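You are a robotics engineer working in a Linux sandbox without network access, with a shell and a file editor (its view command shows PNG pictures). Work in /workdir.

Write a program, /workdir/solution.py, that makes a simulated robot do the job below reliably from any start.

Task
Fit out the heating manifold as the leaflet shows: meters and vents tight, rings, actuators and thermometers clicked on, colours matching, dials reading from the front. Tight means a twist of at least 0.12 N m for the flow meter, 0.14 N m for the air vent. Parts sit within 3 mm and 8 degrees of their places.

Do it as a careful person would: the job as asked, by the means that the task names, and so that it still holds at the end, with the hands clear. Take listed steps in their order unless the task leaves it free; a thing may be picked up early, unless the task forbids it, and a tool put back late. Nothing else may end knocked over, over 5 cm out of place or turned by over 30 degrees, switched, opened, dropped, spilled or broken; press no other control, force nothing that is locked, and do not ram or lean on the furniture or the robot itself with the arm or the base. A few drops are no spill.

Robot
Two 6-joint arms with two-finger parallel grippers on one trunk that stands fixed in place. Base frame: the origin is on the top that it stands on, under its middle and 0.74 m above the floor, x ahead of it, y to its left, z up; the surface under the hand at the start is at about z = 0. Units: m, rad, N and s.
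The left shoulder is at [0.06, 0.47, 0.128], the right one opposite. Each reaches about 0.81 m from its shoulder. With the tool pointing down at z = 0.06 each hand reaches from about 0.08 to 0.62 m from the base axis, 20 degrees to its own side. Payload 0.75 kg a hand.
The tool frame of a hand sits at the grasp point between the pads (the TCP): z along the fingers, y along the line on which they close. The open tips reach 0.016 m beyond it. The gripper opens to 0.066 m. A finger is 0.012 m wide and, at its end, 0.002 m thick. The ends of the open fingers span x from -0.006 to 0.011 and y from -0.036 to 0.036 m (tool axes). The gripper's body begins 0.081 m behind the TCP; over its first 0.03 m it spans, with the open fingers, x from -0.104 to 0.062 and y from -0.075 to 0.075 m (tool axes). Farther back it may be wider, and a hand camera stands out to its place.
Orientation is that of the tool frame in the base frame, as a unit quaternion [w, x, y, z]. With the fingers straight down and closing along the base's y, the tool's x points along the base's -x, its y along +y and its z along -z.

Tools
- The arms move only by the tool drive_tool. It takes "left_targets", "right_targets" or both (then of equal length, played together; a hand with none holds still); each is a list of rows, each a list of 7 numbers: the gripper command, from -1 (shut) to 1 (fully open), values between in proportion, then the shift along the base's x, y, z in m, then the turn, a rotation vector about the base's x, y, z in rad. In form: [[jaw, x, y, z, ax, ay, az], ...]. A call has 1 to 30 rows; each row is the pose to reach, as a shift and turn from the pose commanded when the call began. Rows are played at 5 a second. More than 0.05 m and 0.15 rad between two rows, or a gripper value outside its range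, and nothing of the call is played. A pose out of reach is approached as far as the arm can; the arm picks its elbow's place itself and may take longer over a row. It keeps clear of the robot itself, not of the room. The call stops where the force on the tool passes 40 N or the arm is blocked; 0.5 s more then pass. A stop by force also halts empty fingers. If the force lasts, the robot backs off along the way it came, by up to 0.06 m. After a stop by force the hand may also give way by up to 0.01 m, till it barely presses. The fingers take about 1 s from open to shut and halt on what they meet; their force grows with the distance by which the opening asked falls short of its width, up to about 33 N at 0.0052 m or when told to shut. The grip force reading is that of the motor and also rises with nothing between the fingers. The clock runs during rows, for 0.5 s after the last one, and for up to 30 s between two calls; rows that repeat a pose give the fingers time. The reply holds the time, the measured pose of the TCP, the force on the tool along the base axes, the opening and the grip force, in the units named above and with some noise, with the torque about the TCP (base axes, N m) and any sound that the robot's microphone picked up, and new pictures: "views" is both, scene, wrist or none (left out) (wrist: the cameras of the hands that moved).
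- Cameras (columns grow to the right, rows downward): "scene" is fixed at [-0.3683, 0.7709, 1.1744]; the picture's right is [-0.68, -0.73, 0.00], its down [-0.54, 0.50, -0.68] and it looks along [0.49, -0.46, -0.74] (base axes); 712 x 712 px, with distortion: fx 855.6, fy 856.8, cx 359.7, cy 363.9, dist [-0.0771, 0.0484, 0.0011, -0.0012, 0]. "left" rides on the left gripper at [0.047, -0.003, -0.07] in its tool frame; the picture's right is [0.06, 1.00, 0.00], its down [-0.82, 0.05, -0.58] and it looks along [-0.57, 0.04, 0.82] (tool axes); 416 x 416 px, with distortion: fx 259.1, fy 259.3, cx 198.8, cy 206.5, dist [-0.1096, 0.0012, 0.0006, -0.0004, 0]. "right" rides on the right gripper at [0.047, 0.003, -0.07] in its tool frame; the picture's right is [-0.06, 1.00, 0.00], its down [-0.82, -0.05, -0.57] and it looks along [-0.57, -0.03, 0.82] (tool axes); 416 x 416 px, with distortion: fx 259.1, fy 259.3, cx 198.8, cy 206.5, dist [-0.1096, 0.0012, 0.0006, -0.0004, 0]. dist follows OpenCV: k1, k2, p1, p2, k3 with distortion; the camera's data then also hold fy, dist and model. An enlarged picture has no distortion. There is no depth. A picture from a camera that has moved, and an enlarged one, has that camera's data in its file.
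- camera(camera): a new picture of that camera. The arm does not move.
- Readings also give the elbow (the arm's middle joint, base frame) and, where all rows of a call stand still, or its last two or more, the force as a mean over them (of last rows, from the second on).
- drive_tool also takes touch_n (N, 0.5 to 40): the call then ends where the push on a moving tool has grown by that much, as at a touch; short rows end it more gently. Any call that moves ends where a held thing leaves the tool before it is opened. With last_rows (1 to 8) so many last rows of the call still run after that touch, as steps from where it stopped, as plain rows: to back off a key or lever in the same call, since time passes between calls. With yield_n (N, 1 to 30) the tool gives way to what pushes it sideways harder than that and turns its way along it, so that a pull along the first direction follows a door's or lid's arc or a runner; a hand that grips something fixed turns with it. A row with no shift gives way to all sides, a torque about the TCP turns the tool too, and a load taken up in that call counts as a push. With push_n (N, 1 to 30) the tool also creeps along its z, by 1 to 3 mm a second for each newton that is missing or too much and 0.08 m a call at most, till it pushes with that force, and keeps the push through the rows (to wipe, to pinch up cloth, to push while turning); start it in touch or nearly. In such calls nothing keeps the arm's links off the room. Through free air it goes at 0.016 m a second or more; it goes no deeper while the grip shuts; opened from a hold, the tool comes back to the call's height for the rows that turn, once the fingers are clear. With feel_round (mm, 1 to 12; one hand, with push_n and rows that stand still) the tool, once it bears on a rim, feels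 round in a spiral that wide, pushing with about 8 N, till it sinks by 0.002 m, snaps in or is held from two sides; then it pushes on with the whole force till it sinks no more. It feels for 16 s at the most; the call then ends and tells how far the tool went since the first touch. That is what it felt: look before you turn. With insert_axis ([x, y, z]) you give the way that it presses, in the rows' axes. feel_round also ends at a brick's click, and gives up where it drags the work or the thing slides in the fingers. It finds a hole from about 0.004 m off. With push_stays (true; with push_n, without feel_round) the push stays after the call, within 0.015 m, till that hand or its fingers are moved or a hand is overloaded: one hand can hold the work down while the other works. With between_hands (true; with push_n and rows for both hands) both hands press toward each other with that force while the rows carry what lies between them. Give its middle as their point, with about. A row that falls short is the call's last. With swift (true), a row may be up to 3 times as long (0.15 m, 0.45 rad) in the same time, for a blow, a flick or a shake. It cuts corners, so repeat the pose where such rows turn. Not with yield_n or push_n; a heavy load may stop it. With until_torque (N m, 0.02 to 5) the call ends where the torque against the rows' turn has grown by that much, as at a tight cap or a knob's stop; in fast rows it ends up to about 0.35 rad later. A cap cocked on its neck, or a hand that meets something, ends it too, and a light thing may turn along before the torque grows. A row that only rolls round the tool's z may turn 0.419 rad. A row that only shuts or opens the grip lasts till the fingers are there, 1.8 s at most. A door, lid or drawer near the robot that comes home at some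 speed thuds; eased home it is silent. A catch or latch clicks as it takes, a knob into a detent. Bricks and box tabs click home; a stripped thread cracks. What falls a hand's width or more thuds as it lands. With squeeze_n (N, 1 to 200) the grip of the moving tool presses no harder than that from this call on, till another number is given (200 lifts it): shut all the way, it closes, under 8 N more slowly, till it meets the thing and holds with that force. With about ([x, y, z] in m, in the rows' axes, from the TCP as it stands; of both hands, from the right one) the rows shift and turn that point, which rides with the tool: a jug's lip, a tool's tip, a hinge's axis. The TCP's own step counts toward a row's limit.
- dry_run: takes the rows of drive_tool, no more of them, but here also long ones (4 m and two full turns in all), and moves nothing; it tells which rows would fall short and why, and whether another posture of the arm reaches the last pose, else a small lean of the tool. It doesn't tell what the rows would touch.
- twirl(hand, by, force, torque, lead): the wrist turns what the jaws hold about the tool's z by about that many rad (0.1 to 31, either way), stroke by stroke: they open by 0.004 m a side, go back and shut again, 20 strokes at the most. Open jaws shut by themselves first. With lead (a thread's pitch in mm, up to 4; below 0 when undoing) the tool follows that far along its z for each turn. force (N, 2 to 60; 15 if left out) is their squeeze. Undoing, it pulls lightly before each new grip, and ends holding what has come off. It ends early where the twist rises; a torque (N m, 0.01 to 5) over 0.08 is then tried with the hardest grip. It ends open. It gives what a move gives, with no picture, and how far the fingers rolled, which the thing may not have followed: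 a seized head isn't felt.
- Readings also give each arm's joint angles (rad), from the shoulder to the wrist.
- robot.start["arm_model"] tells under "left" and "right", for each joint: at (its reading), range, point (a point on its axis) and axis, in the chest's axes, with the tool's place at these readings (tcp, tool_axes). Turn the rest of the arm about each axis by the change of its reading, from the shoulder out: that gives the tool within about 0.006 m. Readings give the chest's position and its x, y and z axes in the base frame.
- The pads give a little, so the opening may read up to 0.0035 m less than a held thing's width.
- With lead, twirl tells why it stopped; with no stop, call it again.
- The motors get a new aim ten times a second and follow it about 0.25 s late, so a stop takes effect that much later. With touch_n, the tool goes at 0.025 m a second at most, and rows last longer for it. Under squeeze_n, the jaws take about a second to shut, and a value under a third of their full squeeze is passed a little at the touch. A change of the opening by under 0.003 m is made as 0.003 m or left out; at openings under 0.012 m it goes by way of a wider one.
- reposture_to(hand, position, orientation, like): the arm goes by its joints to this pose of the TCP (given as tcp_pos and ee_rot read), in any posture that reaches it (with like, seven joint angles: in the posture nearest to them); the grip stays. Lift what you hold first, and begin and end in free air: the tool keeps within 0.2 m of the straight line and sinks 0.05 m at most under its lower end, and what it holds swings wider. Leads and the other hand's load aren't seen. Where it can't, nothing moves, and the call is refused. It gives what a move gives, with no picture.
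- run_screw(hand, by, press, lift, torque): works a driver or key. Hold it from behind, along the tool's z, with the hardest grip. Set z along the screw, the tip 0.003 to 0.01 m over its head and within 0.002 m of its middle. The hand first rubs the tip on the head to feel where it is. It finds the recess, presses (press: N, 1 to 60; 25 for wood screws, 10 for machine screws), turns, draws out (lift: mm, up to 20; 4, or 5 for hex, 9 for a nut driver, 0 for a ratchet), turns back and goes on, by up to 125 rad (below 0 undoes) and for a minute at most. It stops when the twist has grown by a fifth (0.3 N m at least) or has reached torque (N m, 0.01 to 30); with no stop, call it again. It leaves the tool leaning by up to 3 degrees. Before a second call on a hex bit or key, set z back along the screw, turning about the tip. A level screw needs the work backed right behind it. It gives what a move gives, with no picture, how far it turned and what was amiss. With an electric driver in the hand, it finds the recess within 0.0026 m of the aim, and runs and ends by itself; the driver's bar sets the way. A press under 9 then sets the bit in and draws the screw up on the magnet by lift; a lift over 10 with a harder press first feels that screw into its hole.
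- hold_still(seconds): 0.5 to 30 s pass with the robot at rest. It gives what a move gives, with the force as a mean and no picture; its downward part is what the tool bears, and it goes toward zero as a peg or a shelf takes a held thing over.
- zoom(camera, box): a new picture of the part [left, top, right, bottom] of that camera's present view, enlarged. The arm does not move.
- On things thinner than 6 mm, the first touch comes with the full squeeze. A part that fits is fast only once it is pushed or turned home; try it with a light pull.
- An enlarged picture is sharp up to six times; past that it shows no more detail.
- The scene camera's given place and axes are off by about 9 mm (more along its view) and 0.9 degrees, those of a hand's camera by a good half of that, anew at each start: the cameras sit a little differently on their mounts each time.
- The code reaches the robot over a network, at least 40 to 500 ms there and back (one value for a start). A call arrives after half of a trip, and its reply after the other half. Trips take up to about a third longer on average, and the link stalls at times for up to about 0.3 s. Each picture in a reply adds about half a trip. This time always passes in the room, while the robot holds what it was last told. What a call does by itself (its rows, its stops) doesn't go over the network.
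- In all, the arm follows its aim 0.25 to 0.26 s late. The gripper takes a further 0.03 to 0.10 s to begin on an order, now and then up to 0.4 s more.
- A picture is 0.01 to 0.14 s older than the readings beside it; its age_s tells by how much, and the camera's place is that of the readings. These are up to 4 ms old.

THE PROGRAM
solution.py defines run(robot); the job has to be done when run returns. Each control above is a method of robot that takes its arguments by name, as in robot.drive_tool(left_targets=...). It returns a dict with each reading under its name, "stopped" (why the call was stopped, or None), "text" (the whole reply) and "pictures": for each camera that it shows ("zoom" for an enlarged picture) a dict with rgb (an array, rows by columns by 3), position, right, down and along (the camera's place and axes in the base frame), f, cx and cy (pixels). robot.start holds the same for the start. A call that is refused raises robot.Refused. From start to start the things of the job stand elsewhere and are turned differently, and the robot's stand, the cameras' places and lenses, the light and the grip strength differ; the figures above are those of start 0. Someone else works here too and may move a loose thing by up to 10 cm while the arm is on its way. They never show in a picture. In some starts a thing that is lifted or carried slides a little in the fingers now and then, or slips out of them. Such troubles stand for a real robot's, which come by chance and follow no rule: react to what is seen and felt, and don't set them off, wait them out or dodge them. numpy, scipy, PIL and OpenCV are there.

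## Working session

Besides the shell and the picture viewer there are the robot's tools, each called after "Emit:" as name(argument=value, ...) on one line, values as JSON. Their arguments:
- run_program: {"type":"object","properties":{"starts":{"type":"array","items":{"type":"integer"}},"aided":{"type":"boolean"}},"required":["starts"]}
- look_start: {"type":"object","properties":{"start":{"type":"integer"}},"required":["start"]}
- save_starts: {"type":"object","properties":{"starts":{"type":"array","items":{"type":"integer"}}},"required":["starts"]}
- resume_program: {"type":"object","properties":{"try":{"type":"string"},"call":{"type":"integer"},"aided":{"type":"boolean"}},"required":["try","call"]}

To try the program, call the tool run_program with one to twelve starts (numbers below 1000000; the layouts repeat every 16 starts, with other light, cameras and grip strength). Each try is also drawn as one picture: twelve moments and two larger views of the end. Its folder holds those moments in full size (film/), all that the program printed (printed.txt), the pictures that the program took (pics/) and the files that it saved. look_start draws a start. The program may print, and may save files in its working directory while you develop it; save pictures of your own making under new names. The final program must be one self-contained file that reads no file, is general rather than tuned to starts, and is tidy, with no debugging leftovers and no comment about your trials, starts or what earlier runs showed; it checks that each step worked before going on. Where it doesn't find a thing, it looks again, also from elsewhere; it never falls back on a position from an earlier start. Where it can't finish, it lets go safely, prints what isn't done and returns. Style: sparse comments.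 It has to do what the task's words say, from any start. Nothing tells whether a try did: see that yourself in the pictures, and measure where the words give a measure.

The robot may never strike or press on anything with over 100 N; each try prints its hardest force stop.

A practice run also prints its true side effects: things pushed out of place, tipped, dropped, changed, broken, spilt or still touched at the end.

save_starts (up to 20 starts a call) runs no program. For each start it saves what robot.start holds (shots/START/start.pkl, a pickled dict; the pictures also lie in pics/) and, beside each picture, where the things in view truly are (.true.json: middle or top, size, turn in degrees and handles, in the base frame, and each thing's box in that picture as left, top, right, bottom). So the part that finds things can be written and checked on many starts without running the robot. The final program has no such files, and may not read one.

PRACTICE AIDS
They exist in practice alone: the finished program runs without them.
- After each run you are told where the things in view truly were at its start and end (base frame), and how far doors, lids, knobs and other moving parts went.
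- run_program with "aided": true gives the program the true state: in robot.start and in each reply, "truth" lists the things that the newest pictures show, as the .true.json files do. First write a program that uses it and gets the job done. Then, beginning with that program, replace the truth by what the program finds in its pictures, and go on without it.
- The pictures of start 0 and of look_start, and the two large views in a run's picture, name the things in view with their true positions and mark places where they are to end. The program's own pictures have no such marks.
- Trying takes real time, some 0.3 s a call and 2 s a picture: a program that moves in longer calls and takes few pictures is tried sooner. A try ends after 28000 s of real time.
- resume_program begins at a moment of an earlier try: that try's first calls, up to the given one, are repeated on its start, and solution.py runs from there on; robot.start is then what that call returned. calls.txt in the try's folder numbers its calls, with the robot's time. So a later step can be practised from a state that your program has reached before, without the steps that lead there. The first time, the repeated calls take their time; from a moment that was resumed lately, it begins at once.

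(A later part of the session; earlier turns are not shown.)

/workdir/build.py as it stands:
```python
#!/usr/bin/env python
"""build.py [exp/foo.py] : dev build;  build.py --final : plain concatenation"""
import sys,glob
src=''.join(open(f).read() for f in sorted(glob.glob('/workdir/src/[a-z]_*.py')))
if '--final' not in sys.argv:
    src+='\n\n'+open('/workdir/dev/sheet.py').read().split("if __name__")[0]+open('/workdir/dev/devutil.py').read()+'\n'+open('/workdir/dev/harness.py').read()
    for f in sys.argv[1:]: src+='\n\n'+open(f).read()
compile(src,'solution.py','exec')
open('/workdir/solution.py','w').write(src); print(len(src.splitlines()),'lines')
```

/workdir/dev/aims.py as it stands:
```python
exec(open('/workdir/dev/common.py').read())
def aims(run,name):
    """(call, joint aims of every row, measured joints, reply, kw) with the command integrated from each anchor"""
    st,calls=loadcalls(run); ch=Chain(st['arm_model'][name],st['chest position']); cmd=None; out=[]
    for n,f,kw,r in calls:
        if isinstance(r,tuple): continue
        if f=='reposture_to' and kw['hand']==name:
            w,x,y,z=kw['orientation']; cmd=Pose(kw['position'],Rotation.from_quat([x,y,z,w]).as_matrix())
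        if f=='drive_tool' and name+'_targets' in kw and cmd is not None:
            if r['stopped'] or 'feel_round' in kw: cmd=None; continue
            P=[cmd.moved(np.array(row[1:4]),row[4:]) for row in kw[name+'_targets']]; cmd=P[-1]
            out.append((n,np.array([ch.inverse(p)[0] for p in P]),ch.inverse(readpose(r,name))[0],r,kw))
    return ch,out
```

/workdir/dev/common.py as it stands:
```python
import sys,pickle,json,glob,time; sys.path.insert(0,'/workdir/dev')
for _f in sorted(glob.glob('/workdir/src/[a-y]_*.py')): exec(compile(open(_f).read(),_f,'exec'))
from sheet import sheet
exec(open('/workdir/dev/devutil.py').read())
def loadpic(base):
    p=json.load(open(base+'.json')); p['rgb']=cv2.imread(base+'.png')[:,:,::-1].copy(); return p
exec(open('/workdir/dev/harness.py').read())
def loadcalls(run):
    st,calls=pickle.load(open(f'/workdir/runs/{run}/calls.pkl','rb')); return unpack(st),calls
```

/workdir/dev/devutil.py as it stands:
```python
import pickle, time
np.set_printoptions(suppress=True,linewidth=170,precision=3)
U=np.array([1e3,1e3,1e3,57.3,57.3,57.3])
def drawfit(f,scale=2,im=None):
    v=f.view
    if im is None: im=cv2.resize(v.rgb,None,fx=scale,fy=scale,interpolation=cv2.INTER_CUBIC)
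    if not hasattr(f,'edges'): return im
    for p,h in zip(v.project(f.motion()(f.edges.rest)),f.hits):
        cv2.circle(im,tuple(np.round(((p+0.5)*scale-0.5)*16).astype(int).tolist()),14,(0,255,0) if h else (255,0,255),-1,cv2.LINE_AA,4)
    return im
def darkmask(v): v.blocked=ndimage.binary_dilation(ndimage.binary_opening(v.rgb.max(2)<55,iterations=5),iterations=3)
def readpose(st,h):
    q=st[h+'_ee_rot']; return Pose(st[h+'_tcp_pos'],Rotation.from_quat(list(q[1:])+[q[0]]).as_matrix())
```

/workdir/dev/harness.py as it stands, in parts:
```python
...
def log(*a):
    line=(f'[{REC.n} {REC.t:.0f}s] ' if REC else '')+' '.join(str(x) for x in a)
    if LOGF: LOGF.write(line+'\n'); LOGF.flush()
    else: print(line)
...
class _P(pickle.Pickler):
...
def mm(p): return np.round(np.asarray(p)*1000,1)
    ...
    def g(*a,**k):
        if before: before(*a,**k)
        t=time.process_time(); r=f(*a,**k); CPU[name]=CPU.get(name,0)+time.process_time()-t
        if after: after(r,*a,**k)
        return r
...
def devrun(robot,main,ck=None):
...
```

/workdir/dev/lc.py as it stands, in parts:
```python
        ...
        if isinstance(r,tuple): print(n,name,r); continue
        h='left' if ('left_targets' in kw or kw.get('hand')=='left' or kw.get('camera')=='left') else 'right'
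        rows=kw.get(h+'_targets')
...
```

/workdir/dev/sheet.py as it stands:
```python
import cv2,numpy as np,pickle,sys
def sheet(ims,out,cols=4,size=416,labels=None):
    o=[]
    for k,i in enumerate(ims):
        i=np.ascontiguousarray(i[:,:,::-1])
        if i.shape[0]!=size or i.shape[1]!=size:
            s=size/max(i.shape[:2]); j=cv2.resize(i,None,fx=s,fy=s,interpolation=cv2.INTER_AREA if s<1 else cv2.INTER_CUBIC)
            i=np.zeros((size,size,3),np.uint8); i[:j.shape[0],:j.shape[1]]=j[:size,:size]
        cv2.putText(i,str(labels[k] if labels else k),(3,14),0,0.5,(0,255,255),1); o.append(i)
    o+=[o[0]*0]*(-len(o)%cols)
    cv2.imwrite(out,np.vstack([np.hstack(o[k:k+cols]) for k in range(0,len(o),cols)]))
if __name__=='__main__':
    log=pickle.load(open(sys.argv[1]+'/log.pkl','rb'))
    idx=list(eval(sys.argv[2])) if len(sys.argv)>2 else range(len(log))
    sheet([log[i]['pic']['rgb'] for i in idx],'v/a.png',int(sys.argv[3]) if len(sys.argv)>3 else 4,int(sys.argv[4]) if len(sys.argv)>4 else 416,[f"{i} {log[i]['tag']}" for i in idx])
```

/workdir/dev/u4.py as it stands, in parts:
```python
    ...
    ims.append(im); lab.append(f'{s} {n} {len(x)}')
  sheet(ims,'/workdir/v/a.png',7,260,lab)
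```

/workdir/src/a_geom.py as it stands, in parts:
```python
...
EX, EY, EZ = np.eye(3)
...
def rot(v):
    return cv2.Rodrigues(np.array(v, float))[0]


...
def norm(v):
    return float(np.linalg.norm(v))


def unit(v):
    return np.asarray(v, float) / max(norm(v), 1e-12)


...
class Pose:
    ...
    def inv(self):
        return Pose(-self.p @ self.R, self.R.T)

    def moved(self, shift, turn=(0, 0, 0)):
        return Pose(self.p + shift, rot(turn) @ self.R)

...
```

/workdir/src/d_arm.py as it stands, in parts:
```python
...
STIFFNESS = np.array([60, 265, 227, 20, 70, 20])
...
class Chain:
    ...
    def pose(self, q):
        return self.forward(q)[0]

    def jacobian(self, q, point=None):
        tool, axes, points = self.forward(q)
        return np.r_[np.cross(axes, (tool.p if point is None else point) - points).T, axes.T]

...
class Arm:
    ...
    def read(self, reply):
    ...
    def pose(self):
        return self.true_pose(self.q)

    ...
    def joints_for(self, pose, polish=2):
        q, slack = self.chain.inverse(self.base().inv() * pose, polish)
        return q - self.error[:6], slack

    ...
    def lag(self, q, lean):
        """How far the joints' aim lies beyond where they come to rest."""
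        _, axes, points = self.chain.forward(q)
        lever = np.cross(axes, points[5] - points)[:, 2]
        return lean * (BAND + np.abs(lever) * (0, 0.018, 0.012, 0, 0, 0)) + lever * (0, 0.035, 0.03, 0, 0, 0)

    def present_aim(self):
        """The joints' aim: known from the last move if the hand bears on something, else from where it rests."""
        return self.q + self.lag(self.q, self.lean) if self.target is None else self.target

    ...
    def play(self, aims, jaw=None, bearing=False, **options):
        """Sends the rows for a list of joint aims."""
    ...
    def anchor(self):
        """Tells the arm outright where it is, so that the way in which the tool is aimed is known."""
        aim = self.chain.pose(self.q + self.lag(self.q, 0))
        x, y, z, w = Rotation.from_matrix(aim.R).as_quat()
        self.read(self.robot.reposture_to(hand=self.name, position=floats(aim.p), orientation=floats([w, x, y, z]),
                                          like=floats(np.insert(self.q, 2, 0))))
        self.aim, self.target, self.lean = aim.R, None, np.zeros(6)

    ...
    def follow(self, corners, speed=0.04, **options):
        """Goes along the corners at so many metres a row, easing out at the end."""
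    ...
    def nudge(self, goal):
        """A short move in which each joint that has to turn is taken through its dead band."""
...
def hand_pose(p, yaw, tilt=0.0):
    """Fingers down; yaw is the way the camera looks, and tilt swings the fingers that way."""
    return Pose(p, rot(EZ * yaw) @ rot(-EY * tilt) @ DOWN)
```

```bash
cd /workdir; export OMP_NUM_THREADS=1 OPENBLAS_NUM_THREADS=1; cat > dev/a3.py <<'EOF'
exec(open('/workdir/dev/aims.py').read())
run,name,a,b=sys.argv[1],sys.argv[2],int(sys.argv[3]),int(sys.argv[4])
ch,out=aims(run,name)
np.set_printoptions(linewidth=220,suppress=True,precision=1,sign=' ')
pa=pq=None
for n,A,q,r,kw in out:
    if a<=n<=b:
        qq=np.array(r[name+'_joint angles'])[[0,1,3,4,5,6]]
        tau=ch.jacobian(q).T@np.r_[r[name+'_ft_force'],r[name+'_ft_torque']]
        f=lambda v:' '.join('%6.1f'%x for x in v[:5])
        print(n,'q-qq',f((q-qq)*1000),'| aim-q',f((A[-1]-q)*1000),'| -tau/K',f(-tau/STIFFNESS*1000),'| diff',f((A[-1]-q+tau/STIFFNESS)*1000))
EOF
python dev/a3.py 021_start11 left 74 84; echo;  python dev/a3.py 021_start11 left 230 240; echo; python dev/a3.py 021_start11 left 381 392;  echo; python dev/a3.py 021_start11 left 457 467
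```

```text
74 q-qq    0.5   -0.3    1.9   -1.2   -0.6 | aim-q    1.3    8.7  -60.3   -0.5   26.7 | -tau/K   -5.8   -7.0  -12.7   -0.2  -39.6 | diff    7.1   15.7  -47.7   -0.3   66.4
76 q-qq   -0.1    0.6   -1.2    0.5    0.1 | aim-q   -3.0  -38.1  -12.2   -5.3    4.1 | -tau/K    2.8    4.3   15.5   -0.8   56.1 | diff   -5.7  -42.4  -27.6   -4.5  -52.0
77 q-qq   -1.4    0.3   -0.9    1.8    1.5 | aim-q    5.7  -37.0  -16.1   -5.8    4.0 | -tau/K   11.5    5.3   14.8    6.9   50.0 | diff   -5.8  -42.3  -30.9  -12.7  -45.9
78 q-qq   -1.5   -1.7    2.6    0.2   -1.1 | aim-q    3.8   -9.5  -35.3   -3.2   12.8 | -tau/K   -0.3   -7.1  -11.2   -0.7  -30.0 | diff    4.1   -2.4  -24.1   -2.4   42.9
79 q-qq   -0.9   -2.0    3.8    0.8   -1.6 | aim-q   -4.8   -6.0  -36.2    1.3   12.9 | -tau/K   -6.7   -2.6   -5.4   -2.0  -17.1 | diff    1.9   -3.4  -30.9    3.3   30.0
80 q-qq   -1.2   -0.7    1.3    0.7   -0.2 | aim-q   -4.6   -4.2  -33.4    2.9    7.2 | -tau/K  -13.8   -6.0  -10.8   -9.4  -31.9 | diff    9.2    1.8  -22.6   12.4   39.1
81 q-qq    0.5   -0.7    3.7   -1.1   -2.6 | aim-q   -5.2   -7.9  -16.6    6.4    7.3 | -tau/K    0.7    6.4    6.4    4.2   10.9 | diff   -5.9  -14.3  -23.0    2.1   -3.6
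82 q-qq    0.3    1.6   -0.8   -0.3    1.5 | aim-q   -5.7  -37.4  -10.7    6.0   -2.7 | -tau/K   -2.0  -10.3   -8.2    1.4   -9.1 | diff   -3.7  -27.1   -2.4    4.6    6.4
83 q-qq   -1.6   -1.2    1.7    0.6   -2.8 | aim-q   -4.3  -39.8    2.1   -0.9   -8.7 | -tau/K   -2.0    1.9    8.1   -1.7   28.8 | diff   -2.3  -41.7   -6.0    0.8  -37.5
84 q-qq    0.3    2.7   -3.0    0.8    2.8 | aim-q    1.2  -16.1   14.4   -1.7  -17.0 | -tau/K   -4.6   15.2    9.0  -11.4    0.2 | diff    5.9  -31.3    5.4    9.7  -17.2

232 q-qq    0.1    1.6   -4.0   -0.6    3.3 | aim-q   -3.7  -32.3   -7.2    3.3    0.2 | -tau/K    6.5   -0.4    6.5    4.6   25.4 | diff  -10.2  -31.9  -13.7   -1.3  -25.2
233 q-qq   -0.5   -0.2   -0.7   -0.3    1.7 | aim-q    7.1  -32.5  -21.6   -2.2    5.1 | -tau/K   19.9   -0.3    9.5    9.3   34.9 | diff  -12.8  -32.1  -31.1  -11.5  -29.8
234 q-qq   -0.9    0.6   -3.6    1.4    3.2 | aim-q    5.0  -33.3   -9.5    0.5   -3.8 | -tau/K   -3.6   -7.9   -9.2    8.9  -15.0 | diff    8.5  -25.4   -0.4   -8.4   11.2
235 q-qq    0.7    1.4   -5.3    0.0    3.5 | aim-q   -5.2  -35.2   12.2    7.7   -9.8 | -tau/K   10.4    4.1   11.6    0.5   32.6 | diff  -15.6  -39.3    0.6    7.2  -42.4
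236 q-qq   -0.8    0.4   -2.2   -0.8    3.3 | aim-q   -2.5  -36.1    7.6    3.6  -10.6 | -tau/K   10.0    3.2   13.4    3.4   40.9 | diff  -12.5  -39.3   -5.7    0.2  -51.5
237 q-qq   -0.9   -0.0    0.3    0.2   -1.0 | aim-q    1.8  -34.8   -6.1    2.5   -6.4 | -tau/K    0.9   -6.4   -6.9    8.8  -10.6 | diff    0.8  -28.4    0.7   -6.3    4.2
238 q-qq    0.9   -1.3    0.8   -1.5   -2.4 | aim-q   -5.6  -14.8   -5.8    9.1   -4.5 | -tau/K  -14.8   -7.6  -17.1   10.4  -45.0 | diff    9.2   -7.1   11.3   -1.3   40.5
239 q-qq   -0.0    1.8   -2.7   -0.3    2.0 | aim-q    0.4  -41.6    9.5    6.7   -9.5 | -tau/K   13.7    3.9   16.9    6.6   50.3 | diff  -13.3  -45.5   -7.3    0.0  -59.8
240 q-qq   -0.8    1.4   -2.2   -0.7    1.3 | aim-q    2.9   -7.8   -0.6   -5.1    3.5 | -tau/K   -3.4   12.8   10.7  -20.5    7.4 | diff    6.4  -20.6  -11.2   15.4   -3.9

383 q-qq   -0.6    0.9   -1.3   -1.2    0.5 | aim-q   -4.6  -38.6   18.8    0.6  -13.7 | -tau/K   -5.5    0.4    7.3   -8.0   25.0 | diff    0.9  -39.0   11.5    8.6  -38.7
384 q-qq   -0.8   -0.9    2.3   -0.5   -1.5 | aim-q    7.4  -37.8    6.9   -2.1   -3.4 | -tau/K  -10.0    4.0   13.6   -4.5   38.2 | diff   17.3  -41.8   -6.7    2.4  -41.7
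385 q-qq   -0.1    1.9   -4.3    0.3    3.4 | aim-q    4.1  -18.8    2.5   -2.5   -7.5 | -tau/K    7.2   -2.0   -6.7    1.6  -20.0 | diff   -3.1  -16.9    9.2   -4.0   12.5
386 q-qq    0.7   -0.9    0.9   -0.8   -2.0 | aim-q   -6.4  -43.1   17.9    1.6  -14.2 | -tau/K   -6.5   -1.4    1.1  -10.2    7.7 | diff    0.2  -41.6   16.8   11.8  -22.0
387 q-qq    0.3    0.5    0.3   -0.8   -0.2 | aim-q   -4.0  -43.8   10.0    0.5   -4.2 | -tau/K   -9.4    1.3   15.1   -4.1   50.0 | diff    5.4  -45.1   -5.0    4.5  -54.3
388 q-qq    0.1    0.1   -0.6   -1.6    1.1 | aim-q    3.0  -41.0   -2.7    1.1   -3.5 | -tau/K    4.0   -6.3   -3.8    1.3    2.3 | diff   -1.1  -34.7    1.1   -0.2   -5.8
389 q-qq   -0.8   -0.2   -0.6    1.5    0.9 | aim-q   -4.1  -18.0    2.1    1.7   -5.8 | -tau/K    1.3   -2.4   -9.4    3.0  -27.2 | diff   -5.4  -15.6   11.4   -1.4   21.4
390 q-qq   -0.2   -0.8    3.2    0.4    0.2 | aim-q    2.5  -16.4    8.3    0.8   -6.6 | -tau/K   -3.9   17.2   20.6    1.9   31.1 | diff    6.4  -33.6  -12.4   -1.1  -37.7
391 q-qq   -0.3   -1.3   -0.2    0.4    1.1 | aim-q    1.7   -7.9    2.1    5.3   -7.2 | -tau/K    2.1    6.0   -2.7   10.8  -23.5 | diff   -0.4  -13.9    4.8   -5.5   16.2
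392 q-qq   -0.1    0.5    0.7   -1.0    1.5 | aim-q    0.0  -27.0    3.5    0.5   -2.7 | -tau/K   -3.1    7.5   14.2    3.6   30.2 | diff    3.1  -34.5  -10.7   -3.1  -32.8

459 q-qq   -0.8    0.2    1.5    2.2   -0.6 | aim-q   -4.9   -4.7   -8.4    1.9    4.1 | -tau/K   -4.3    3.4    1.8   -7.9   -1.4 | diff   -0.6   -8.2  -10.2    9.7    5.6
460 q-qq    0.3   -0.6    1.2   -1.3    0.8 | aim-q    4.8   -8.4  -18.5    0.8    2.9 | -tau/K    4.1   -3.9  -13.5    2.6  -26.4 | diff    0.7   -4.5   -5.1   -1.8   29.3
461 q-qq   -1.6   -0.7    1.0    0.5   -1.0 | aim-q    3.9  -33.0   -2.7    1.0   -0.5 | -tau/K    4.3    0.6    8.6    0.9   22.1 | diff   -0.3  -33.6  -11.3    0.1  -22.6
462 q-qq    0.4   -0.0    0.6    0.5   -1.1 | aim-q   -3.3  -31.2   -3.2    1.0   -2.3 | -tau/K   -0.2   -0.6    8.1   -4.8   23.0 | diff   -3.1  -30.6  -11.3    5.8  -25.3
463 q-qq   -2.2    0.1    0.1    0.5    1.1 | aim-q    4.8   -8.7   -7.4    1.0   -1.0 | -tau/K    1.7    2.3    4.9    0.9    6.8 | diff    3.1  -11.0  -12.3    0.0   -7.8
464 q-qq   -1.2    1.4   -1.4    0.2    1.3 | aim-q    3.8   -8.3  -20.0   -0.7   -1.1 | -tau/K    4.6   -5.1  -14.3    5.9  -26.4 | diff   -0.7   -3.2   -5.7   -6.6   25.3
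465 q-qq   -1.2   -0.2   -0.2    0.0   -1.5 | aim-q   -5.8   -8.7  -18.3    1.5   -0.4 | -tau/K   -3.5   -3.9  -13.7   -1.6  -27.7 | diff   -2.3   -4.8   -4.6    3.1   27.3
466 q-qq   -0.1    1.5   -1.7    1.2    2.0 | aim-q   -2.2   -5.1   -2.0   -1.7   -2.7 | -tau/K   -2.9   11.3    9.0   -5.8    1.2 | diff    0.7  -16.4  -11.1    4.1   -3.8
467 q-qq   -0.3    0.7    0.6    1.2    0.5 | aim-q    5.3    0.9   -0.4   -4.7   -0.8 | -tau/K    7.4   14.0    7.7    6.8   -5.2 | diff   -2.1  -13.1   -8.1  -11.5    4.4
```

```bash
cd /workdir; cat > exp/h1.py <<'EOF'
def trim(arm, goal, joints, point=(0,0,0.03), gain=1.0, flip=1.0):
    aim=arm.present_aim()
    miss=(goal(point)-arm.pose(point))[:2]
    J=arm.chain.jacobian(arm.q,arm.chain.pose(arm.q)(point))[:2][:,joints]
    d=np.zeros(6); d[joints]=np.linalg.solve(J,miss)
    move=np.zeros(6,bool); move[joints]=np.abs(d[joints])*np.linalg.norm(J,axis=0)>0.00025
    before=arm.lag(arm.q,arm.lean); arm.lean=np.where(move,np.sign(d),arm.lean)
    last=aim+gain*d*move+flip*(arm.lag(arm.q,arm.lean)-before)
    arm.play([aim,last,last])
def main(job):
    rng=np.random.default_rng(1); R={}
    for arm in job.arms: arm.anchor()
    point=(0,0,0.03)
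    for arm in job.arms[:1]:
      for reach in (0.555,0.42):
        p=arm.shoulder*(1,1,0)+rot(EZ*0.5)@(reach,0,0.16)
        base=hand_pose(p,0.5+0.6)
        arm.follow([base.moved(EZ*0.04)])
        log('reach',reach,arm.joints_for(base))
        for k in range(8):
          for s in 'ABC':
            goal=base.moved(np.r_[rng.normal(size=2)*0.002,0])
            arm.follow([goal.moved(np.r_[rng.normal(size=2)*0.0015,0.016])],0.02)
            m=lambda g: mm(rot(-EZ*0.5)@(arm.pose(point)-g(point)))
            arm.follow([goal],0.008); row=[m(goal)]
            for i in range(3):
                if norm(row[-1][:2])>0.45:
                    if s=='A': arm.nudge(goal)
                    elif s=='B': trim(arm,goal,[3,4])
                    else: trim(arm,goal,[0,4])
                row.append(m(goal))
            arm.follow([(goal if s=='A' else arm.pose).moved(EZ*-0.006)],0.003)
            row.append(m(goal.moved(EZ*-0.006)))
            log(s,*row); R.setdefault((reach,s),[]).append(row)
    for k,v in R.items():
        v=np.array(v); SUMMARY.append(f'\n{k} lateral rms {np.sqrt((v[:,:,:2]**2).sum(2).mean(0)).round(2)}')
def run(robot): devrun(robot,main)
EOF
python build.py exp/h1.py
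```

```text
2141 lines
```

Emit:
run_program(starts=[11,0])

```text
start 11: the program ran to its end; ended at 288 s after 250 calls; force stops 0; side effects: none; picture: runs/023_start11/film.png
truly, at the start (base frame, m): lock collar middle [0.162, 0.255, 0.006], turned 46.0 degrees; lock collar middle [0.604, 0.357, 0.006], turned 56.0 degrees; lock collar middle [0.468, 0.549, 0.006], turned -64.0 degrees; lock collar middle [0.16, -0.06, 0.006], turned 22.0 degrees; flow meter middle [0.376, 0.463, 0.05], turned -100.0 degrees; valve adapter ring middle [0.201, -0.214, 0.006], turned -104.0 degrees; yellow actuator middle [0.137, -0.253, 0.026], turned -80.0 degrees; flow meter middle [0.367, 0.411, 0.05], turned -100.0 degrees; valve adapter ring middle [0.241, -0.305, 0.006], turned -98.0 degrees; green actuator middle [0.425, -0.222, 0.021], turned 137.0 degrees; flow meter middle [0.358, 0.359, 0.05], turned -100.0 degrees; valve adapter ring middle [0.305, -0.208, 0.006], turned -75.0 degrees; orange actuator middle [0.269, -0.396, 0.026], turned -95.0 degrees; flow meter middle [0.349, 0.306, 0.05], turned -100.0 degrees; valve adapter ring middle [0.34, -0.286, 0.006], turned -90.0 degrees; purple actuator middle [0.4, -0.344, 0.026], turned -86.0 degrees
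truly, at the end (base frame, m): lock collar middle [0.162, 0.255, 0.006], turned 46.0 degrees; lock collar middle [0.604, 0.357, 0.006], turned 56.0 degrees; lock collar middle [0.468, 0.549, 0.006], turned -64.0 degrees; lock collar middle [0.16, -0.06, 0.006], turned 22.0 degrees; flow meter middle [0.376, 0.463, 0.05], turned -100.0 degrees; valve adapter ring middle [0.201, -0.214, 0.006], turned -104.0 degrees; yellow actuator middle [0.137, -0.253, 0.026], turned -80.0 degrees; flow meter middle [0.367, 0.411, 0.05], turned -100.0 degrees; valve adapter ring middle [0.241, -0.305, 0.006], turned -98.0 degrees; green actuator middle [0.425, -0.222, 0.021], turned 137.0 degrees; flow meter middle [0.358, 0.359, 0.05], turned -100.0 degrees; valve adapter ring middle [0.305, -0.208, 0.006], turned -75.0 degrees; orange actuator middle [0.269, -0.396, 0.026], turned -95.0 degrees; flow meter middle [0.349, 0.306, 0.05], turned -100.0 degrees; valve adapter ring middle [0.34, -0.286, 0.006], turned -90.0 degrees; purple actuator middle [0.4, -0.344, 0.026], turned -86.0 degrees
calls 250 pics 0 sim 288s real 178s cpu 2s 
(0.555, 'A') lateral rms [1.34 1.58 1.32 1.07 0.95] 
(0.555, 'B') lateral rms [1.37 0.86 0.62 0.64 1.37] 
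(0.555, 'C') lateral rms [1.57 1.38 1.08 1.34 1.37] 
(0.42, 'A') lateral rms [0.81 0.7  0.57 0.38 1.01] 
(0.42, 'B') lateral rms [1.08 1.1  0.6  0.66 0.86] 
(0.42, 'C') lateral rms [0.98 0.84 0.49 0.72 0.91]

start 0: the program ran to its end; ended at 354 s after 246 calls; force stops 0; side effects: none; picture: runs/023_start0/film.png
truly, at the start (base frame, m): lock collar middle [0.21, 0.491, 0.006], turned 7.0 degrees; lock collar middle [0.506, 0.5, 0.006], turned 38.0 degrees; lock collar middle [0.073, 0.188, 0.006], turned 140.0 degrees; lock collar middle [0.163, 0.338, 0.006], turned -123.0 degrees; flow meter middle [0.337, 0.561, 0.05], turned -77.0 degrees; valve adapter ring middle [0.129, -0.108, 0.006], turned -89.0 degrees; yellow actuator middle [0.168, -0.322, 0.021], turned -29.0 degrees; flow meter middle [0.349, 0.509, 0.05], turned -77.0 degrees; valve adapter ring middle [0.177, -0.246, 0.006], turned -111.0 degrees; green actuator middle [0.405, -0.174, 0.026], turned -85.0 degrees; flow meter middle [0.36, 0.457, 0.05], turned -77.0 degrees; valve adapter ring middle [0.328, -0.179, 0.006], turned -124.0 degrees; orange actuator middle [0.446, -0.318, 0.026], turned -118.0 degrees; flow meter middle [0.372, 0.406, 0.05], turned -77.0 degrees; valve adapter ring middle [0.25, -0.255, 0.006], turned -63.0 degrees; purple actuator middle [0.47, -0.181, 0.026], turned -75.0 degrees
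truly, at the end (base frame, m): lock collar middle [0.21, 0.491, 0.006], turned 7.0 degrees; lock collar middle [0.506, 0.5, 0.006], turned 38.0 degrees; lock collar middle [0.073, 0.188, 0.006], turned 140.0 degrees; lock collar middle [0.163, 0.338, 0.006], turned -123.0 degrees; flow meter middle [0.337, 0.561, 0.05], turned -77.0 degrees; valve adapter ring middle [0.129, -0.108, 0.006], turned -89.0 degrees; yellow actuator middle [0.168, -0.322, 0.021], turned -29.0 degrees; flow meter middle [0.349, 0.509, 0.05], turned -77.0 degrees; valve adapter ring middle [0.177, -0.246, 0.006], turned -111.0 degrees; green actuator middle [0.405, -0.174, 0.026], turned -85.0 degrees; flow meter middle [0.36, 0.457, 0.05], turned -77.0 degrees; valve adapter ring middle [0.328, -0.179, 0.006], turned -124.0 degrees; orange actuator middle [0.446, -0.318, 0.026], turned -118.0 degrees; flow meter middle [0.372, 0.406, 0.05], turned -77.0 degrees; valve adapter ring middle [0.25, -0.255, 0.006], turned -63.0 degrees; purple actuator middle [0.47, -0.181, 0.026], turned -75.0 degrees
calls 246 pics 0 sim 354s real 213s cpu 2s 
(0.555, 'A') lateral rms [1.37 0.88 0.86 0.85 1.02] 
(0.555, 'B') lateral rms [1.78 1.79 0.91 1.   1.39] 
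(0.555, 'C') lateral rms [0.99 1.32 1.24 0.86 1.42] 
(0.42, 'A') lateral rms [0.74 0.63 0.86 0.68 1.1 ] 
(0.42, 'B') lateral rms [1.15 0.95 1.1  1.01 1.24] 
(0.42, 'C') lateral rms [0.95 0.82 0.82 0.79 1.16]
```

```bash
cd /workdir; grep " B " runs/023_start0/log.txt | cut -c1-150; echo; grep " B " runs/023_start11/log.txt | cut -c1-150;  python dev/a2.py 023_start0 left 4 45
```

```text
[12 19s] B [ 0.2 -0.2  1.9] [ 0.2 -0.2  1.9] [ 0.2 -0.2  1.9] [ 0.2 -0.2  1.9] [ 0.6 -0.2  0.8]
[28 43s] B [ 1.2 -1.2  3.2] [-0.1  0.6 -4.7] [ 0.  -0.8  3.5] [ 1.   0.6 -0.7] [-0.4  0.7  1.4]
[40 61s] B [ 1.3 -1.7 -9.9] [-1.3  0.7 -2.7] [ 0.5  0.3 -6.6] [  0.7   0.4 -10.4] [  1.1   0.5 -11.2]
[55 83s] B [ 0.5 -0.2 -4.1] [ -2.5  -0.2 -12.9] [ 0.9  0.3 -4.1] [-0.6  0.1 -4.2] [ 1.3  0.1 -1.6]
[70 105s] B [-3.8  0.4 -4.5] [  2.4  -0.5 -12.1] [  0.5  -0.8 -13.8] [-1.1  0.8 -6.1] [ 0.2  0.4 -2.4]
[88 130s] B [-0.7 -0.1 -2.1] [  0.6  -0.5 -11. ] [-1.8 -0.6 -2.4] [ 1.5  1.1 -2.7] [ 1.9  0.6 -0.2]
[105 155s] B [  0.7  -1.1 -12.4] [ -1.4   1.9 -15.9] [ -0.1   0.4 -15.6] [ -0.1   0.4 -15.6] [  2.1  -0.4 -13.8]
[122 179s] B [-0.7  0.4  1.7] [ 1.9 -0.9  1.2] [-0.2 -0.1 -7.2] [-0.2 -0.1 -7.2] [-1.3  0.9  0. ]
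[137 201s] B [0.6 0.2 2.1] [0.6 0.3 1.8] [-2.5  0.7 -0.1] [ 1.2 -0.9 -0.6] [ 2.3 -0.7  1.7]
[153 224s] B [ 0.2 -0.8  2.3] [-0.1  0.1  1.8] [-0.1  0.1  1.8] [-0.1  0.1  1.8] [0.3 1.1 2.1]
[168 245s] B [1.4 0.4 2.7] [ 0.2 -1.1  1.4] [-0.5 -1.1  1.4] [-0.6  1.9  1.2] [0.  1.7 2.6]
[181 263s] B [ 0.  -0.4  2.5] [ 0.  -0.4  2.5] [ 0.  -0.4  2.5] [ 0.  -0.4  2.5] [ 0.1 -0.4  2. ]
[199 288s] B [ 0.  -2.   2.3] [-0.2  1.4  0.4] [-0.8  0.5  0.5] [0.1 0.6 0.4] [ 0.3 -0.3  1.9]
[211 305s] B [ 1.3 -0.1  2.9] [ 0.1 -0.2  1.4] [ 0.1 -0.2  1.4] [ 0.1 -0.2  1.4] [ 0.1 -0.3  3.4]
[229 330s] B [ 0.5 -0.1  2.3] [-1.8 -0.2  0.2] [ 0.5 -0.3 -0.5] [-0.4 -1.1 -0.9] [ 0.7 -1.1  1.6]
[242 348s] B [ 0.2 -1.1  2.9] [ 0.1 -0.2  0.3] [ 0.1 -0.2  0.3] [ 0.1 -0.2  0.3] [ 0.5 -0.1  2.2]

[15 19s] B [ 1.4 -0.8  7.2] [-0.6 -0.6  2.6] [ 0.5 -0.7  3.1] [ 0.5  0.3 -0.8] [-2.3  0.9  1.3]
[29 36s] B [ 1.3 -0.5  4.5] [-0.8  0.2  1.3] [-0.   0.2  2.7] [-0.   0.2  2.7] [0.  0.3 0.9]
[45 54s] B [ 0.5 -0.4  2. ] [ 0.4 -0.2  1.9] [ 0.4 -0.2  1.9] [ 0.4 -0.2  1.9] [ 0.1  0.2 -6.5]
[63 74s] B [-1.6 -1.2  0.1] [-0.7 -0.2 -2.3] [ 0.6  0.1 -1.8] [ 0.8  0.5 -5.2] [1.2 1.6 0.6]
[81 95s] B [ 0.3 -0.6  2.6] [ 0.3 -0.5  2.7] [0.4 0.7 2.8] [-0.4  0.4  2.5] [-1.1 -0.8  0.9]
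[99 115s] B [ 1.1 -0.4  1. ] [-1.3 -0.3 -2. ] [ 0.6 -0.4 -7.7] [-0.2  0.9 -7.6] [-0.3  0.7  1.2]
[115 133s] B [1.1 0.6 3.9] [-1.1  0.2  2.1] [-0.4  0.5  0.3] [ 0.5  0.5 -0.3] [ 1.3 -0.3  2. ]
[131 151s] B [ 1.2 -1.1  3.6] [-0.6 -0.   1.1] [-0.1  0.3  0.8] [-0.1  0.3  0.8] [-0.6  0.5 -0.2]
[150 173s] B [1.2 0.2 2.6] [-2.1  0.4  1. ] [0.4 0.4 0.6] [ 0.1 -0.5  0.7] [ 1.  -0.5  3.1]
[165 190s] B [0.2 0.7 1.9] [ 0.  -0.5  1.2] [ 0.4 -0.1 -0.1] [ 0.4 -0.1 -0.1] [ 0.3 -0.1  1.5]
[179 206s] B [-1.  -0.6  1.2] [-0.2 -0.2  0.8] [-0.2 -0.2  0.8] [-0.2 -0.2  0.8] [-0.1 -0.6  2.2]
[194 223s] B [ 1.5 -0.5  1.9] [-0.3  0.4  0.2] [ 0.4  0.3 -0.3] [-1.1  0.1 -0.9] [ 0.2 -0.2  0.8]
[206 237s] B [-0.3  0.3  1.2] [-0.3  0.3  1.2] [-0.3  0.3  1.2] [-0.3  0.3  1.2] [0.4 0.5 1.5]
[218 251s] B [-0.1 -0.3  1.5] [-0.1 -0.3  1.5] [-0.1 -0.3  1.5] [-0.1 -0.3  1.5] [ 0.9 -0.3  1.7]
[232 267s] B [ 1.1 -0.1  1.4] [-1.5 -0.4  0.4] [-0.8 -0.1 -0.1] [ 1.2  0.1 -2.1] [ 1.3 -0.2 -0.6]
[247 284s] B [-0.5 -1.3  2.5] [-0.6 -1.2  1.1] [-0.3  1.   1.1] [-0.1 -0.1 -0.3] [ 1.  -0.3  1.9]
4 3 daim [ 5.  20.3  4.8 -1.2  9. ] dq [-0.5  3.  -0.   0.5  9. ] aim-q [  1.   -1.3 -27.7  -2.2  11.7] dP [-1.5 -0.6 -1.8] cmd-P [ 0.4  0.1  8.8]
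5 5 daim [-6.  44.6  6.9 -1.2 -1.5] dq [ -0.8  33.1  36.   -3.4 -14.9] aim-q [ -4.2  10.2 -56.8   0.   25. ] dP [ -0.3   1.1 -28.9] cmd-P [  0.8   3.1  10.8]
6 2 daim [  -1.3   51.9 -107.7    5.5   61.8] dq [  0.3  42.3 -83.3   0.5  51. ] aim-q [ -5.8  19.8 -81.2   5.   35.8] dP [ 1.1  0.3  0.6] cmd-P [  0.8   3.   12.2]
7 2 daim [ -1.5 -28.6  17.    1.9  -5.7] dq [ -2.7   3.9 -38.8   5.9  26.5] aim-q [ -4.6 -12.7 -25.4   1.1   3.6] dP [-1.  -0.1  8.9] cmd-P [-0.1  2.7 14.3]
8 3 daim [  9.7  -8.6  42.9  -7.1 -30.2] dq [  0.1   2.8  42.   -3.8 -36.6] aim-q [  4.9 -24.1 -24.5  -2.2  10. ] dP [  2.1   1.9 -13.6] cmd-P [ 1.  -2.1 20.5]
9 2 daim [  1.1 -34.6  66.6  -0.2 -36. ] dq [  0.3  -8.9  21.5   0.1 -10.5] aim-q [  5.7 -49.8  20.6  -2.5 -15.4] dP [-0.5 -0.5 -1.2] cmd-P [ 0.3 -2.9 21.7]
10 3 daim [  0.9 -62.2  39.2  -0.4 -32.8] dq [  1.3 -80.5  74.2  -0.9 -53.7] aim-q [  5.3 -31.4 -14.3  -2.    5.4] dP [-0.7 -1.  23.3] cmd-P [ 0.  -2.9 21.7]
11 3 daim [  1.6  83.4 -71.9   1.5  45.5] dq [  3.2  54.  -55.   -2.3  41.1] aim-q [  3.7  -2.1 -31.3   1.8   9.8] dP [  1.1  -0.9 -14.1] cmd-P [ 2.5 -1.4 10.3]
12 3 daim [ -0.  -43.9  71.7   0.1 -40.9] dq [ -0.1  -6.   35.8   0.3 -25.9] aim-q [  3.8 -40.    4.6   1.6  -5.2] dP [ 0.5  0.3 -7.1] cmd-P [ 0.3 -2.6 21. ]
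13 3 daim [-11.5  10.6 -60.    4.7  32.4] dq [ -3.8 -21.  -39.3   4.7  28. ] aim-q [ -3.9  -8.4 -16.1   1.6  -0.8] dP [-2.1  0.2 23.1] cmd-P [ 0.3  2.3  9.5]
14 4 daim [ 10.    7.6  37.8  -5.1 -13.9] dq [  1.7  32.4  35.1  -3.9 -19.2] aim-q [  4.3 -33.2 -13.5   0.4   4.6] dP [  0.8   0.2 -28.2] cmd-P [ 0.9 -2.3 22.4]
15 2 daim [ 1.3  0.  -0.   0.   3.3] dq [ 0.3 -4.7 10.3  0.  -5.6] aim-q [  5.3 -28.5 -23.8   0.4  13.5] dP [-0.2 -0.3 -0.4] cmd-P [ 0.8 -3.  22.8]
16 3 daim [  0.  -27.2  48.5   0.  -35.8] dq [  1.5 -23.6  40.4  -0.6 -28.8] aim-q [  3.8 -32.1 -15.6   1.    6.5] dP [ 0.2 -0.7  1.3] cmd-P [ 0.8 -2.2 22.4]
17 3 daim [-12.5  -4.3 -78.9   5.4  59.4] dq [ -2.8  -0.1 -89.9   5.   65.7] aim-q [ -6.  -36.2  -4.7   1.4   0.2] dP [-2.1 -0.5 26.2] cmd-P [-3.   1.8 21.4]
18 3 daim [  3.8  32.4  41.7  -5.8 -20.2] dq [ -0.5   9.5  69.   -1.8 -30.4] aim-q [ -1.7 -13.3 -32.   -2.6  10.4] dP [ -2.   -0.4 -25.3] cmd-P [  0.6   2.   16.7]
19 3 daim [  6.6   8.5 -59.    0.   21.5] dq [  -0.1   32.3 -104.    -1.    51.8] aim-q [  5.  -37.1  13.1  -1.6 -19.9] dP [  2.8   1.8  12.2] cmd-P [ 2.  -1.7 16.9]
20 2 daim [  1.3 -49.3  73.7  -0.  -35.5] dq [  0.5 -44.4  82.   -0.5 -47.6] aim-q [  5.8 -42.    4.7  -1.2  -7.7] dP [-1.4 -1.   0.9] cmd-P [ 0.5 -3.1 21.9]
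21 2 daim [  0.7  36.1 -20.1   0.    9. ] dq [-0.3  5.2 -2.1  2.5  4.7] aim-q [  6.8 -11.2 -13.3  -3.6  -3.5] dP [-0.3 -0.5 -2.3] cmd-P [ 3.1 -1.8 10.1]
22 4 daim [  1.1 -30.7  54.2  -1.9 -32.4] dq [  2.3   2.9  29.1  -1.8 -25.9] aim-q [  5.6 -44.8  11.8  -3.7  -9.9] dP [  1.8  -0.1 -10.1] cmd-P [ 0.2 -2.6 21.4]
23 3 daim [  0.1 -11.2 -60.1  -0.1  39.6] dq [  0.9 -11.7 -52.4  -3.3  40.2] aim-q [  4.8 -44.3   4.   -0.5 -10.6] dP [-1.8 -0.8 21.7] cmd-P [ 0.5 -2.7 23.4]
24 3 daim [ -2.   52.4 -19.2   6.3   1.5] dq [  0.5  18.3   2.    6.6 -12.7] aim-q [  2.4 -10.2 -17.2  -0.9   3.6] dP [  3.4   0.1 -10.7] cmd-P [ 1.3 -0.6 10.7]
25 2 daim [-0.   0.  -0.  -8.5  5.4] dq [-0.3  4.3 18.9 -7.4 -6.8] aim-q [  2.7 -14.6 -36.1  -2.   15.8] dP [-1.5  1.  -7.9] cmd-P [ 1.1 -0.7 18.6]
26 2 daim [ 0.  -0.   0.   5.7  0. ] dq [  0.1  10.7 -48.8   5.9  31.8] aim-q [  2.5 -25.3  12.7  -2.2 -15.9] dP [ 0.5 -1.1  8.2] cmd-P [ 1.1 -0.5 10.4]
27 2 daim [ 0.  -0.   0.  -6.6 -0. ] dq [-0.2  3.9  7.  -6.1 -8.6] aim-q [  2.7 -29.2   5.7  -2.7  -7.3] dP [ 0.3  1.6 -4.2] cmd-P [ 0.2 -1.  14.6]
28 3 daim [  0.  -39.6  63.    0.1 -36.5] dq [ -0.1 -32.5  75.4  -0.1 -44.9] aim-q [  2.8 -36.4  -6.6  -2.5   1.1] dP [-1.3 -0.6 -3.9] cmd-P [-0.2 -1.3 22.1]
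29 3 daim [ -6.4  -7.1 -69.8   7.3  17.8] dq [  0.3 -14.2 -79.    5.1  30.8] aim-q [ -3.8 -29.3   2.6  -0.4 -12. ] dP [  2.8   0.2  31. ] cmd-P [-0.9  2.  15.8]
30 5 daim [-2.4 72.2 10.1 -2.2 22.6] dq [ 0.  63.1 28.3 -3.4  2.8] aim-q [ -6.3 -20.2 -15.6   0.9   7.7] dP [ -1.7  -0.2 -43.4] cmd-P [-1.6  2.9 15.8]
31 3 daim [ -0.  -37.9  46.6   0.1 -34.9] dq [ -0.5  -7.    7.4  -0.5 -10.4] aim-q [ -5.9 -51.1  23.5   1.5 -16.7] dP [ 0.7  0.8  1.7] cmd-P [-2.4  2.1 21.6]
32 4 daim [  4.3 -40.9 -42.    4.4  54.4] dq [ -0.5 -57.  -16.3   6.8  44.9] aim-q [ -1.  -35.1  -2.1  -0.9  -7.2] dP [-7.4 -5.2 36.2] cmd-P [-0.8  0.4 19.8]
33 4 daim [  2.9 -20.8 123.6  -6.6 -81.9] dq [ -0.2 -19.1 123.7  -1.3 -88.6] aim-q [  2.  -36.8  -2.2  -6.2  -0.5] dP [  1.1   1.  -25.5] cmd-P [-0.9 -0.4 20.9]
34 1 daim [  3.4 -14.3  31.5  -2.3 -23. ] dq [  0.6 -12.9  31.2  -6.3 -22. ] aim-q [  4.8 -38.2  -2.   -2.3  -1.6] dP [-0.8  0.6 -2.1] cmd-P [ 0.4 -2.3 21.5]
35 3 daim [   3.9   43.8 -173.     6.9   63.8] dq [   3.    29.5 -172.8    4.4   75. ] aim-q [  5.7 -23.9  -2.2   0.3 -12.8] dP [  8.1   1.5  34.5] cmd-P [ 2.5 -2.3 14.2]
36 5 daim [-12.9  36.6  37.3  -1.   -5. ] dq [-1.7 56.3 21.8 -0.1 -5.9] aim-q [ -5.5 -43.6  13.4  -0.7 -11.9] dP [  0.4   1.3 -37.7] cmd-P [-2.1  2.5 20.4]
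37 2 daim [ 0.  -0.   0.  -9.7  7.8] dq [-0.9 -8.2 -9.1 -8.3 17.7] aim-q [ -4.6 -35.4  22.5  -2.1 -21.8] dP [-3.3  0.6  7.2] cmd-P [-1.1  2.8 13.1]
38 2 daim [-0.   0.  -0.   6.1 -7.6] dq [ -0.    3.5   6.7   2.  -12.3] aim-q [ -4.6 -38.9  15.8   2.1 -17.1] dP [ 1.7  0.5 -3.9] cmd-P [-0.9  2.  17.1]
39 2 daim [-0.   0.  -0.   1.2  4.2] dq [-0.4  1.9  9.5  0.2 -7.4] aim-q [ -4.2 -40.8   6.4   3.   -5.5] dP [ 0.2  0.3 -3.8] cmd-P [-1.7  1.1 20.8]
40 3 daim [  0.  -14.8  48.6   0.  -35.9] dq [ -0.2  -7.6  37.8   0.1 -28.2] aim-q [ -4.1 -48.   17.2   2.9 -13.2] dP [ 0.4  0.3 -6.8] cmd-P [-1.6  1.1 21.7]
41 4 daim [ -8.9 -31.7 -52.8   5.6  24.5] dq [ -8.  -30.6 -38.2   8.   20.4] aim-q [ -4.9 -49.1   2.6   0.5  -9.1] dP [-1.5  2.5 28.2] cmd-P [-2.4  1.7 26.7]
42 3 daim [-0.  38.7  1.4 -5.5  7.5] dq [-0.4 17.6 16.1 -3.  -9.6] aim-q [ -4.5 -28.1 -12.1  -1.9   8. ] dP [  0.1   1.  -14.5] cmd-P [-2.5  1.9 19.1]
43 2 daim [ 9. -0.  0. -0.  9.] dq [-0.  -6.6  6.7 -1.4 14. ] aim-q [  4.5 -21.5 -18.8  -0.5   3. ] dP [-3.5 -1.6  1.7] cmd-P [ 1.9 -1.7 17.4]
44 2 daim [  1.2   0.   -0.   -0.  -13.5] dq [  0.1   0.7 -25.6   3.   -1.3] aim-q [  5.5 -22.1   6.8  -3.4  -9.3] dP [ 3.3  1.1  7.1] cmd-P [ 1.3 -2.1 10.4]
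45 2 daim [ 0.   0.  -0.   0.   8.8] dq [ 1.5 -1.2 12.2 -5.8 -2.8] aim-q [  4.1 -20.9  -5.4   2.4   2.2] dP [-1.  -0.2 -2.9] cmd-P [ 0.7 -2.7 13.2]
```

```bash
cd /workdir; export OMP_NUM_THREADS=1 OPENBLAS_NUM_THREADS=1; grep reach runs/023_start0/log.txt; cat > dev/a4.py <<'EOF'
exec(open('/workdir/dev/aims.py').read())
import matplotlib; matplotlib.use('Agg'); import matplotlib.pyplot as plt
fig,ax=plt.subplots(4,1,figsize=(15,11))
for i,run in enumerate(('023_start0','023_start11')):
    ch,out=aims(run,'left')
    N=[];E=[];S=[];D=[];T=[]
    for n,A,q,r,kw in out[1:]:
        a=A[-1]; P=ch.pose(a); w=P(ch.wrist_in_tool)-ch.shoulder; u=unit(w)
        Ji=np.linalg.inv(ch.jacobian(a)); s=(Ji[:,:3]@u)[4]
        N.append(n); E.append((q-a)[4]/s*1000); S.append(s); D.append(np.array(kw['left_targets'][-1][1:4])*1000); T.append((q-a)*1000)
    E=np.array(E);D=np.array(D);T=np.array(T);N=np.array(N)
    ax[2*i].plot(N,E,'.-'); ax[2*i].grid(); ax[2*i].set_title(run+' radial aim error by joint 4, mm')
    ax[2*i+1].plot(N,T[:,0],'.-',label='q0'); ax[2*i+1].plot(N,T[:,3],'.-',label='q3'); ax[2*i+1].grid(); ax[2*i+1].legend()
    m=N<118; e=E[m]-E[m].mean(); print(run,'std',e.std(),'ac',[round(float((e[k:]*e[:-k]).mean()/e.var()),2) for k in (1,2,3,4)],np.round(S[5],2),np.round(S[-1],2))
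    print(' corr with shift',[round(np.corrcoef(e,D[m,k])[0,1],2) for k in range(3)])
plt.tight_layout(); plt.savefig('/workdir/v/a.png',dpi=80)
EOF
python dev/a4.py
```

```text
[3 6s] reach 0.555 (array([-0.5  ,  0.859,  0.439,  0.001,  1.844,  0.599]), 0.0044734961199970336)
[127 187s] reach 0.42 (array([-0.5  ,  0.221,  1.51 ,  0.001,  1.411,  0.599]), 0.12623816514338776)Traceback (most recent call last):
  File "/workdir/dev/a4.py", line 2, in <module>
    import matplotlib; matplotlib.use('Agg'); import matplotlib.pyplot as plt
    ^^^^^^^^^^^^^^^^^
ModuleNotFoundError: No module named 'matplotlib'
```

```bash
cd /workdir; export OMP_NUM_THREADS=1 OPENBLAS_NUM_THREADS=1; cat > dev/plot.py <<'EOF'
import numpy as np,cv2
COL=[(200,0,0),(0,140,0),(0,0,220),(200,120,0),(150,0,150),(0,150,150)]
def plot(panels,out='/workdir/v/a.png',W=1400,H=230):
    ims=[]
    for title,series in panels:
        im=np.full((H,W,3),255,np.uint8); X=np.concatenate([s[0] for s in series]); Y=np.concatenate([s[1] for s in series])
        x0,x1,y0,y1=X.min(),X.max(),Y.min(),Y.max()+1e-9
        f=lambda x,y:(int(50+(x-x0)/(x1-x0)*(W-60)),int(H-18-(y-y0)/(y1-y0)*(H-36)))
        for y in np.linspace(y0,y1,5): cv2.line(im,f(x0,y),f(x1,y),(220,220,220)); cv2.putText(im,'%.3g'%y,(2,f(x0,y)[1]+4),0,.4,(0,0,0))
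        for x in np.linspace(x0,x1,9): cv2.putText(im,'%.4g'%x,(f(x,y0)[0]-20,H-3),0,.4,(0,0,0))
        for s,c in zip(series,COL):
            p=[f(x,y) for x,y in zip(s[0],s[1])]
            if len(s)<3:
                for a,b in zip(p,p[1:]): cv2.line(im,a,b,c,1,cv2.LINE_AA)
            for a in p: cv2.circle(im,a,2,c,-1)
        cv2.putText(im,title,(60,13),0,.5,(0,0,0)); ims.append(im)
    cv2.imwrite(out,np.vstack(ims)[:,:,::-1])
EOF
cat > dev/a4.py <<'EOF'
exec(open('/workdir/dev/aims.py').read())
from plot import plot
pan=[]
for i,run in enumerate(('023_start0','023_start11')):
    ch,out=aims(run,'left')
    N=[];E=[];S=[];D=[];T=[]
    for n,A,q,r,kw in out[1:]:
        a=A[-1]; P=ch.pose(a); w=P(ch.wrist_in_tool)-ch.shoulder; u=unit(w)
        Ji=np.linalg.inv(ch.jacobian(a)); s=(Ji[:,:3]@u)[4]
        N.append(n); E.append((q-a)[4]/s*1000); S.append(s); D.append(np.array(kw['left_targets'][-1][1:4])*1000); T.append((q-a)*1000)
    E=np.array(E);D=np.array(D);T=np.array(T);N=np.array(N)
    m=N<118
    pan+=[(run+' radial aim error by joint 4, mm',[(N[m],E[m])]),('q0,q3,q4',[(N[~m],T[~m,0]),(N[~m],T[~m,3]),(N[~m],T[~m,4])])]
    e=E[m]-E[m].mean(); print(run,'std',e.std(),'ac',[round(float((e[k:]*e[:-k]).mean()/e.var()),2) for k in (1,2,3,4)],np.round(S[5],2),np.round(S[-1],2))
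    print(' corr with shift',[round(np.corrcoef(e,D[m,k])[0,1],2) for k in range(3)])
plot(pan)
EOF
python dev/a4.py
```

```text
023_start0 std 0.7940960773397296 ac [0.2, -0.08, 0.04, 0.03] 13.38 2.72
 corr with shift [np.float64(-0.09), np.float64(0.03), np.float64(0.25)]
023_start11 std 0.8345087091787069 ac [0.29, 0.09, 0.05, -0.03] 12.55 2.71
 corr with shift [np.float64(-0.01), np.float64(0.03), np.float64(0.18)]
```

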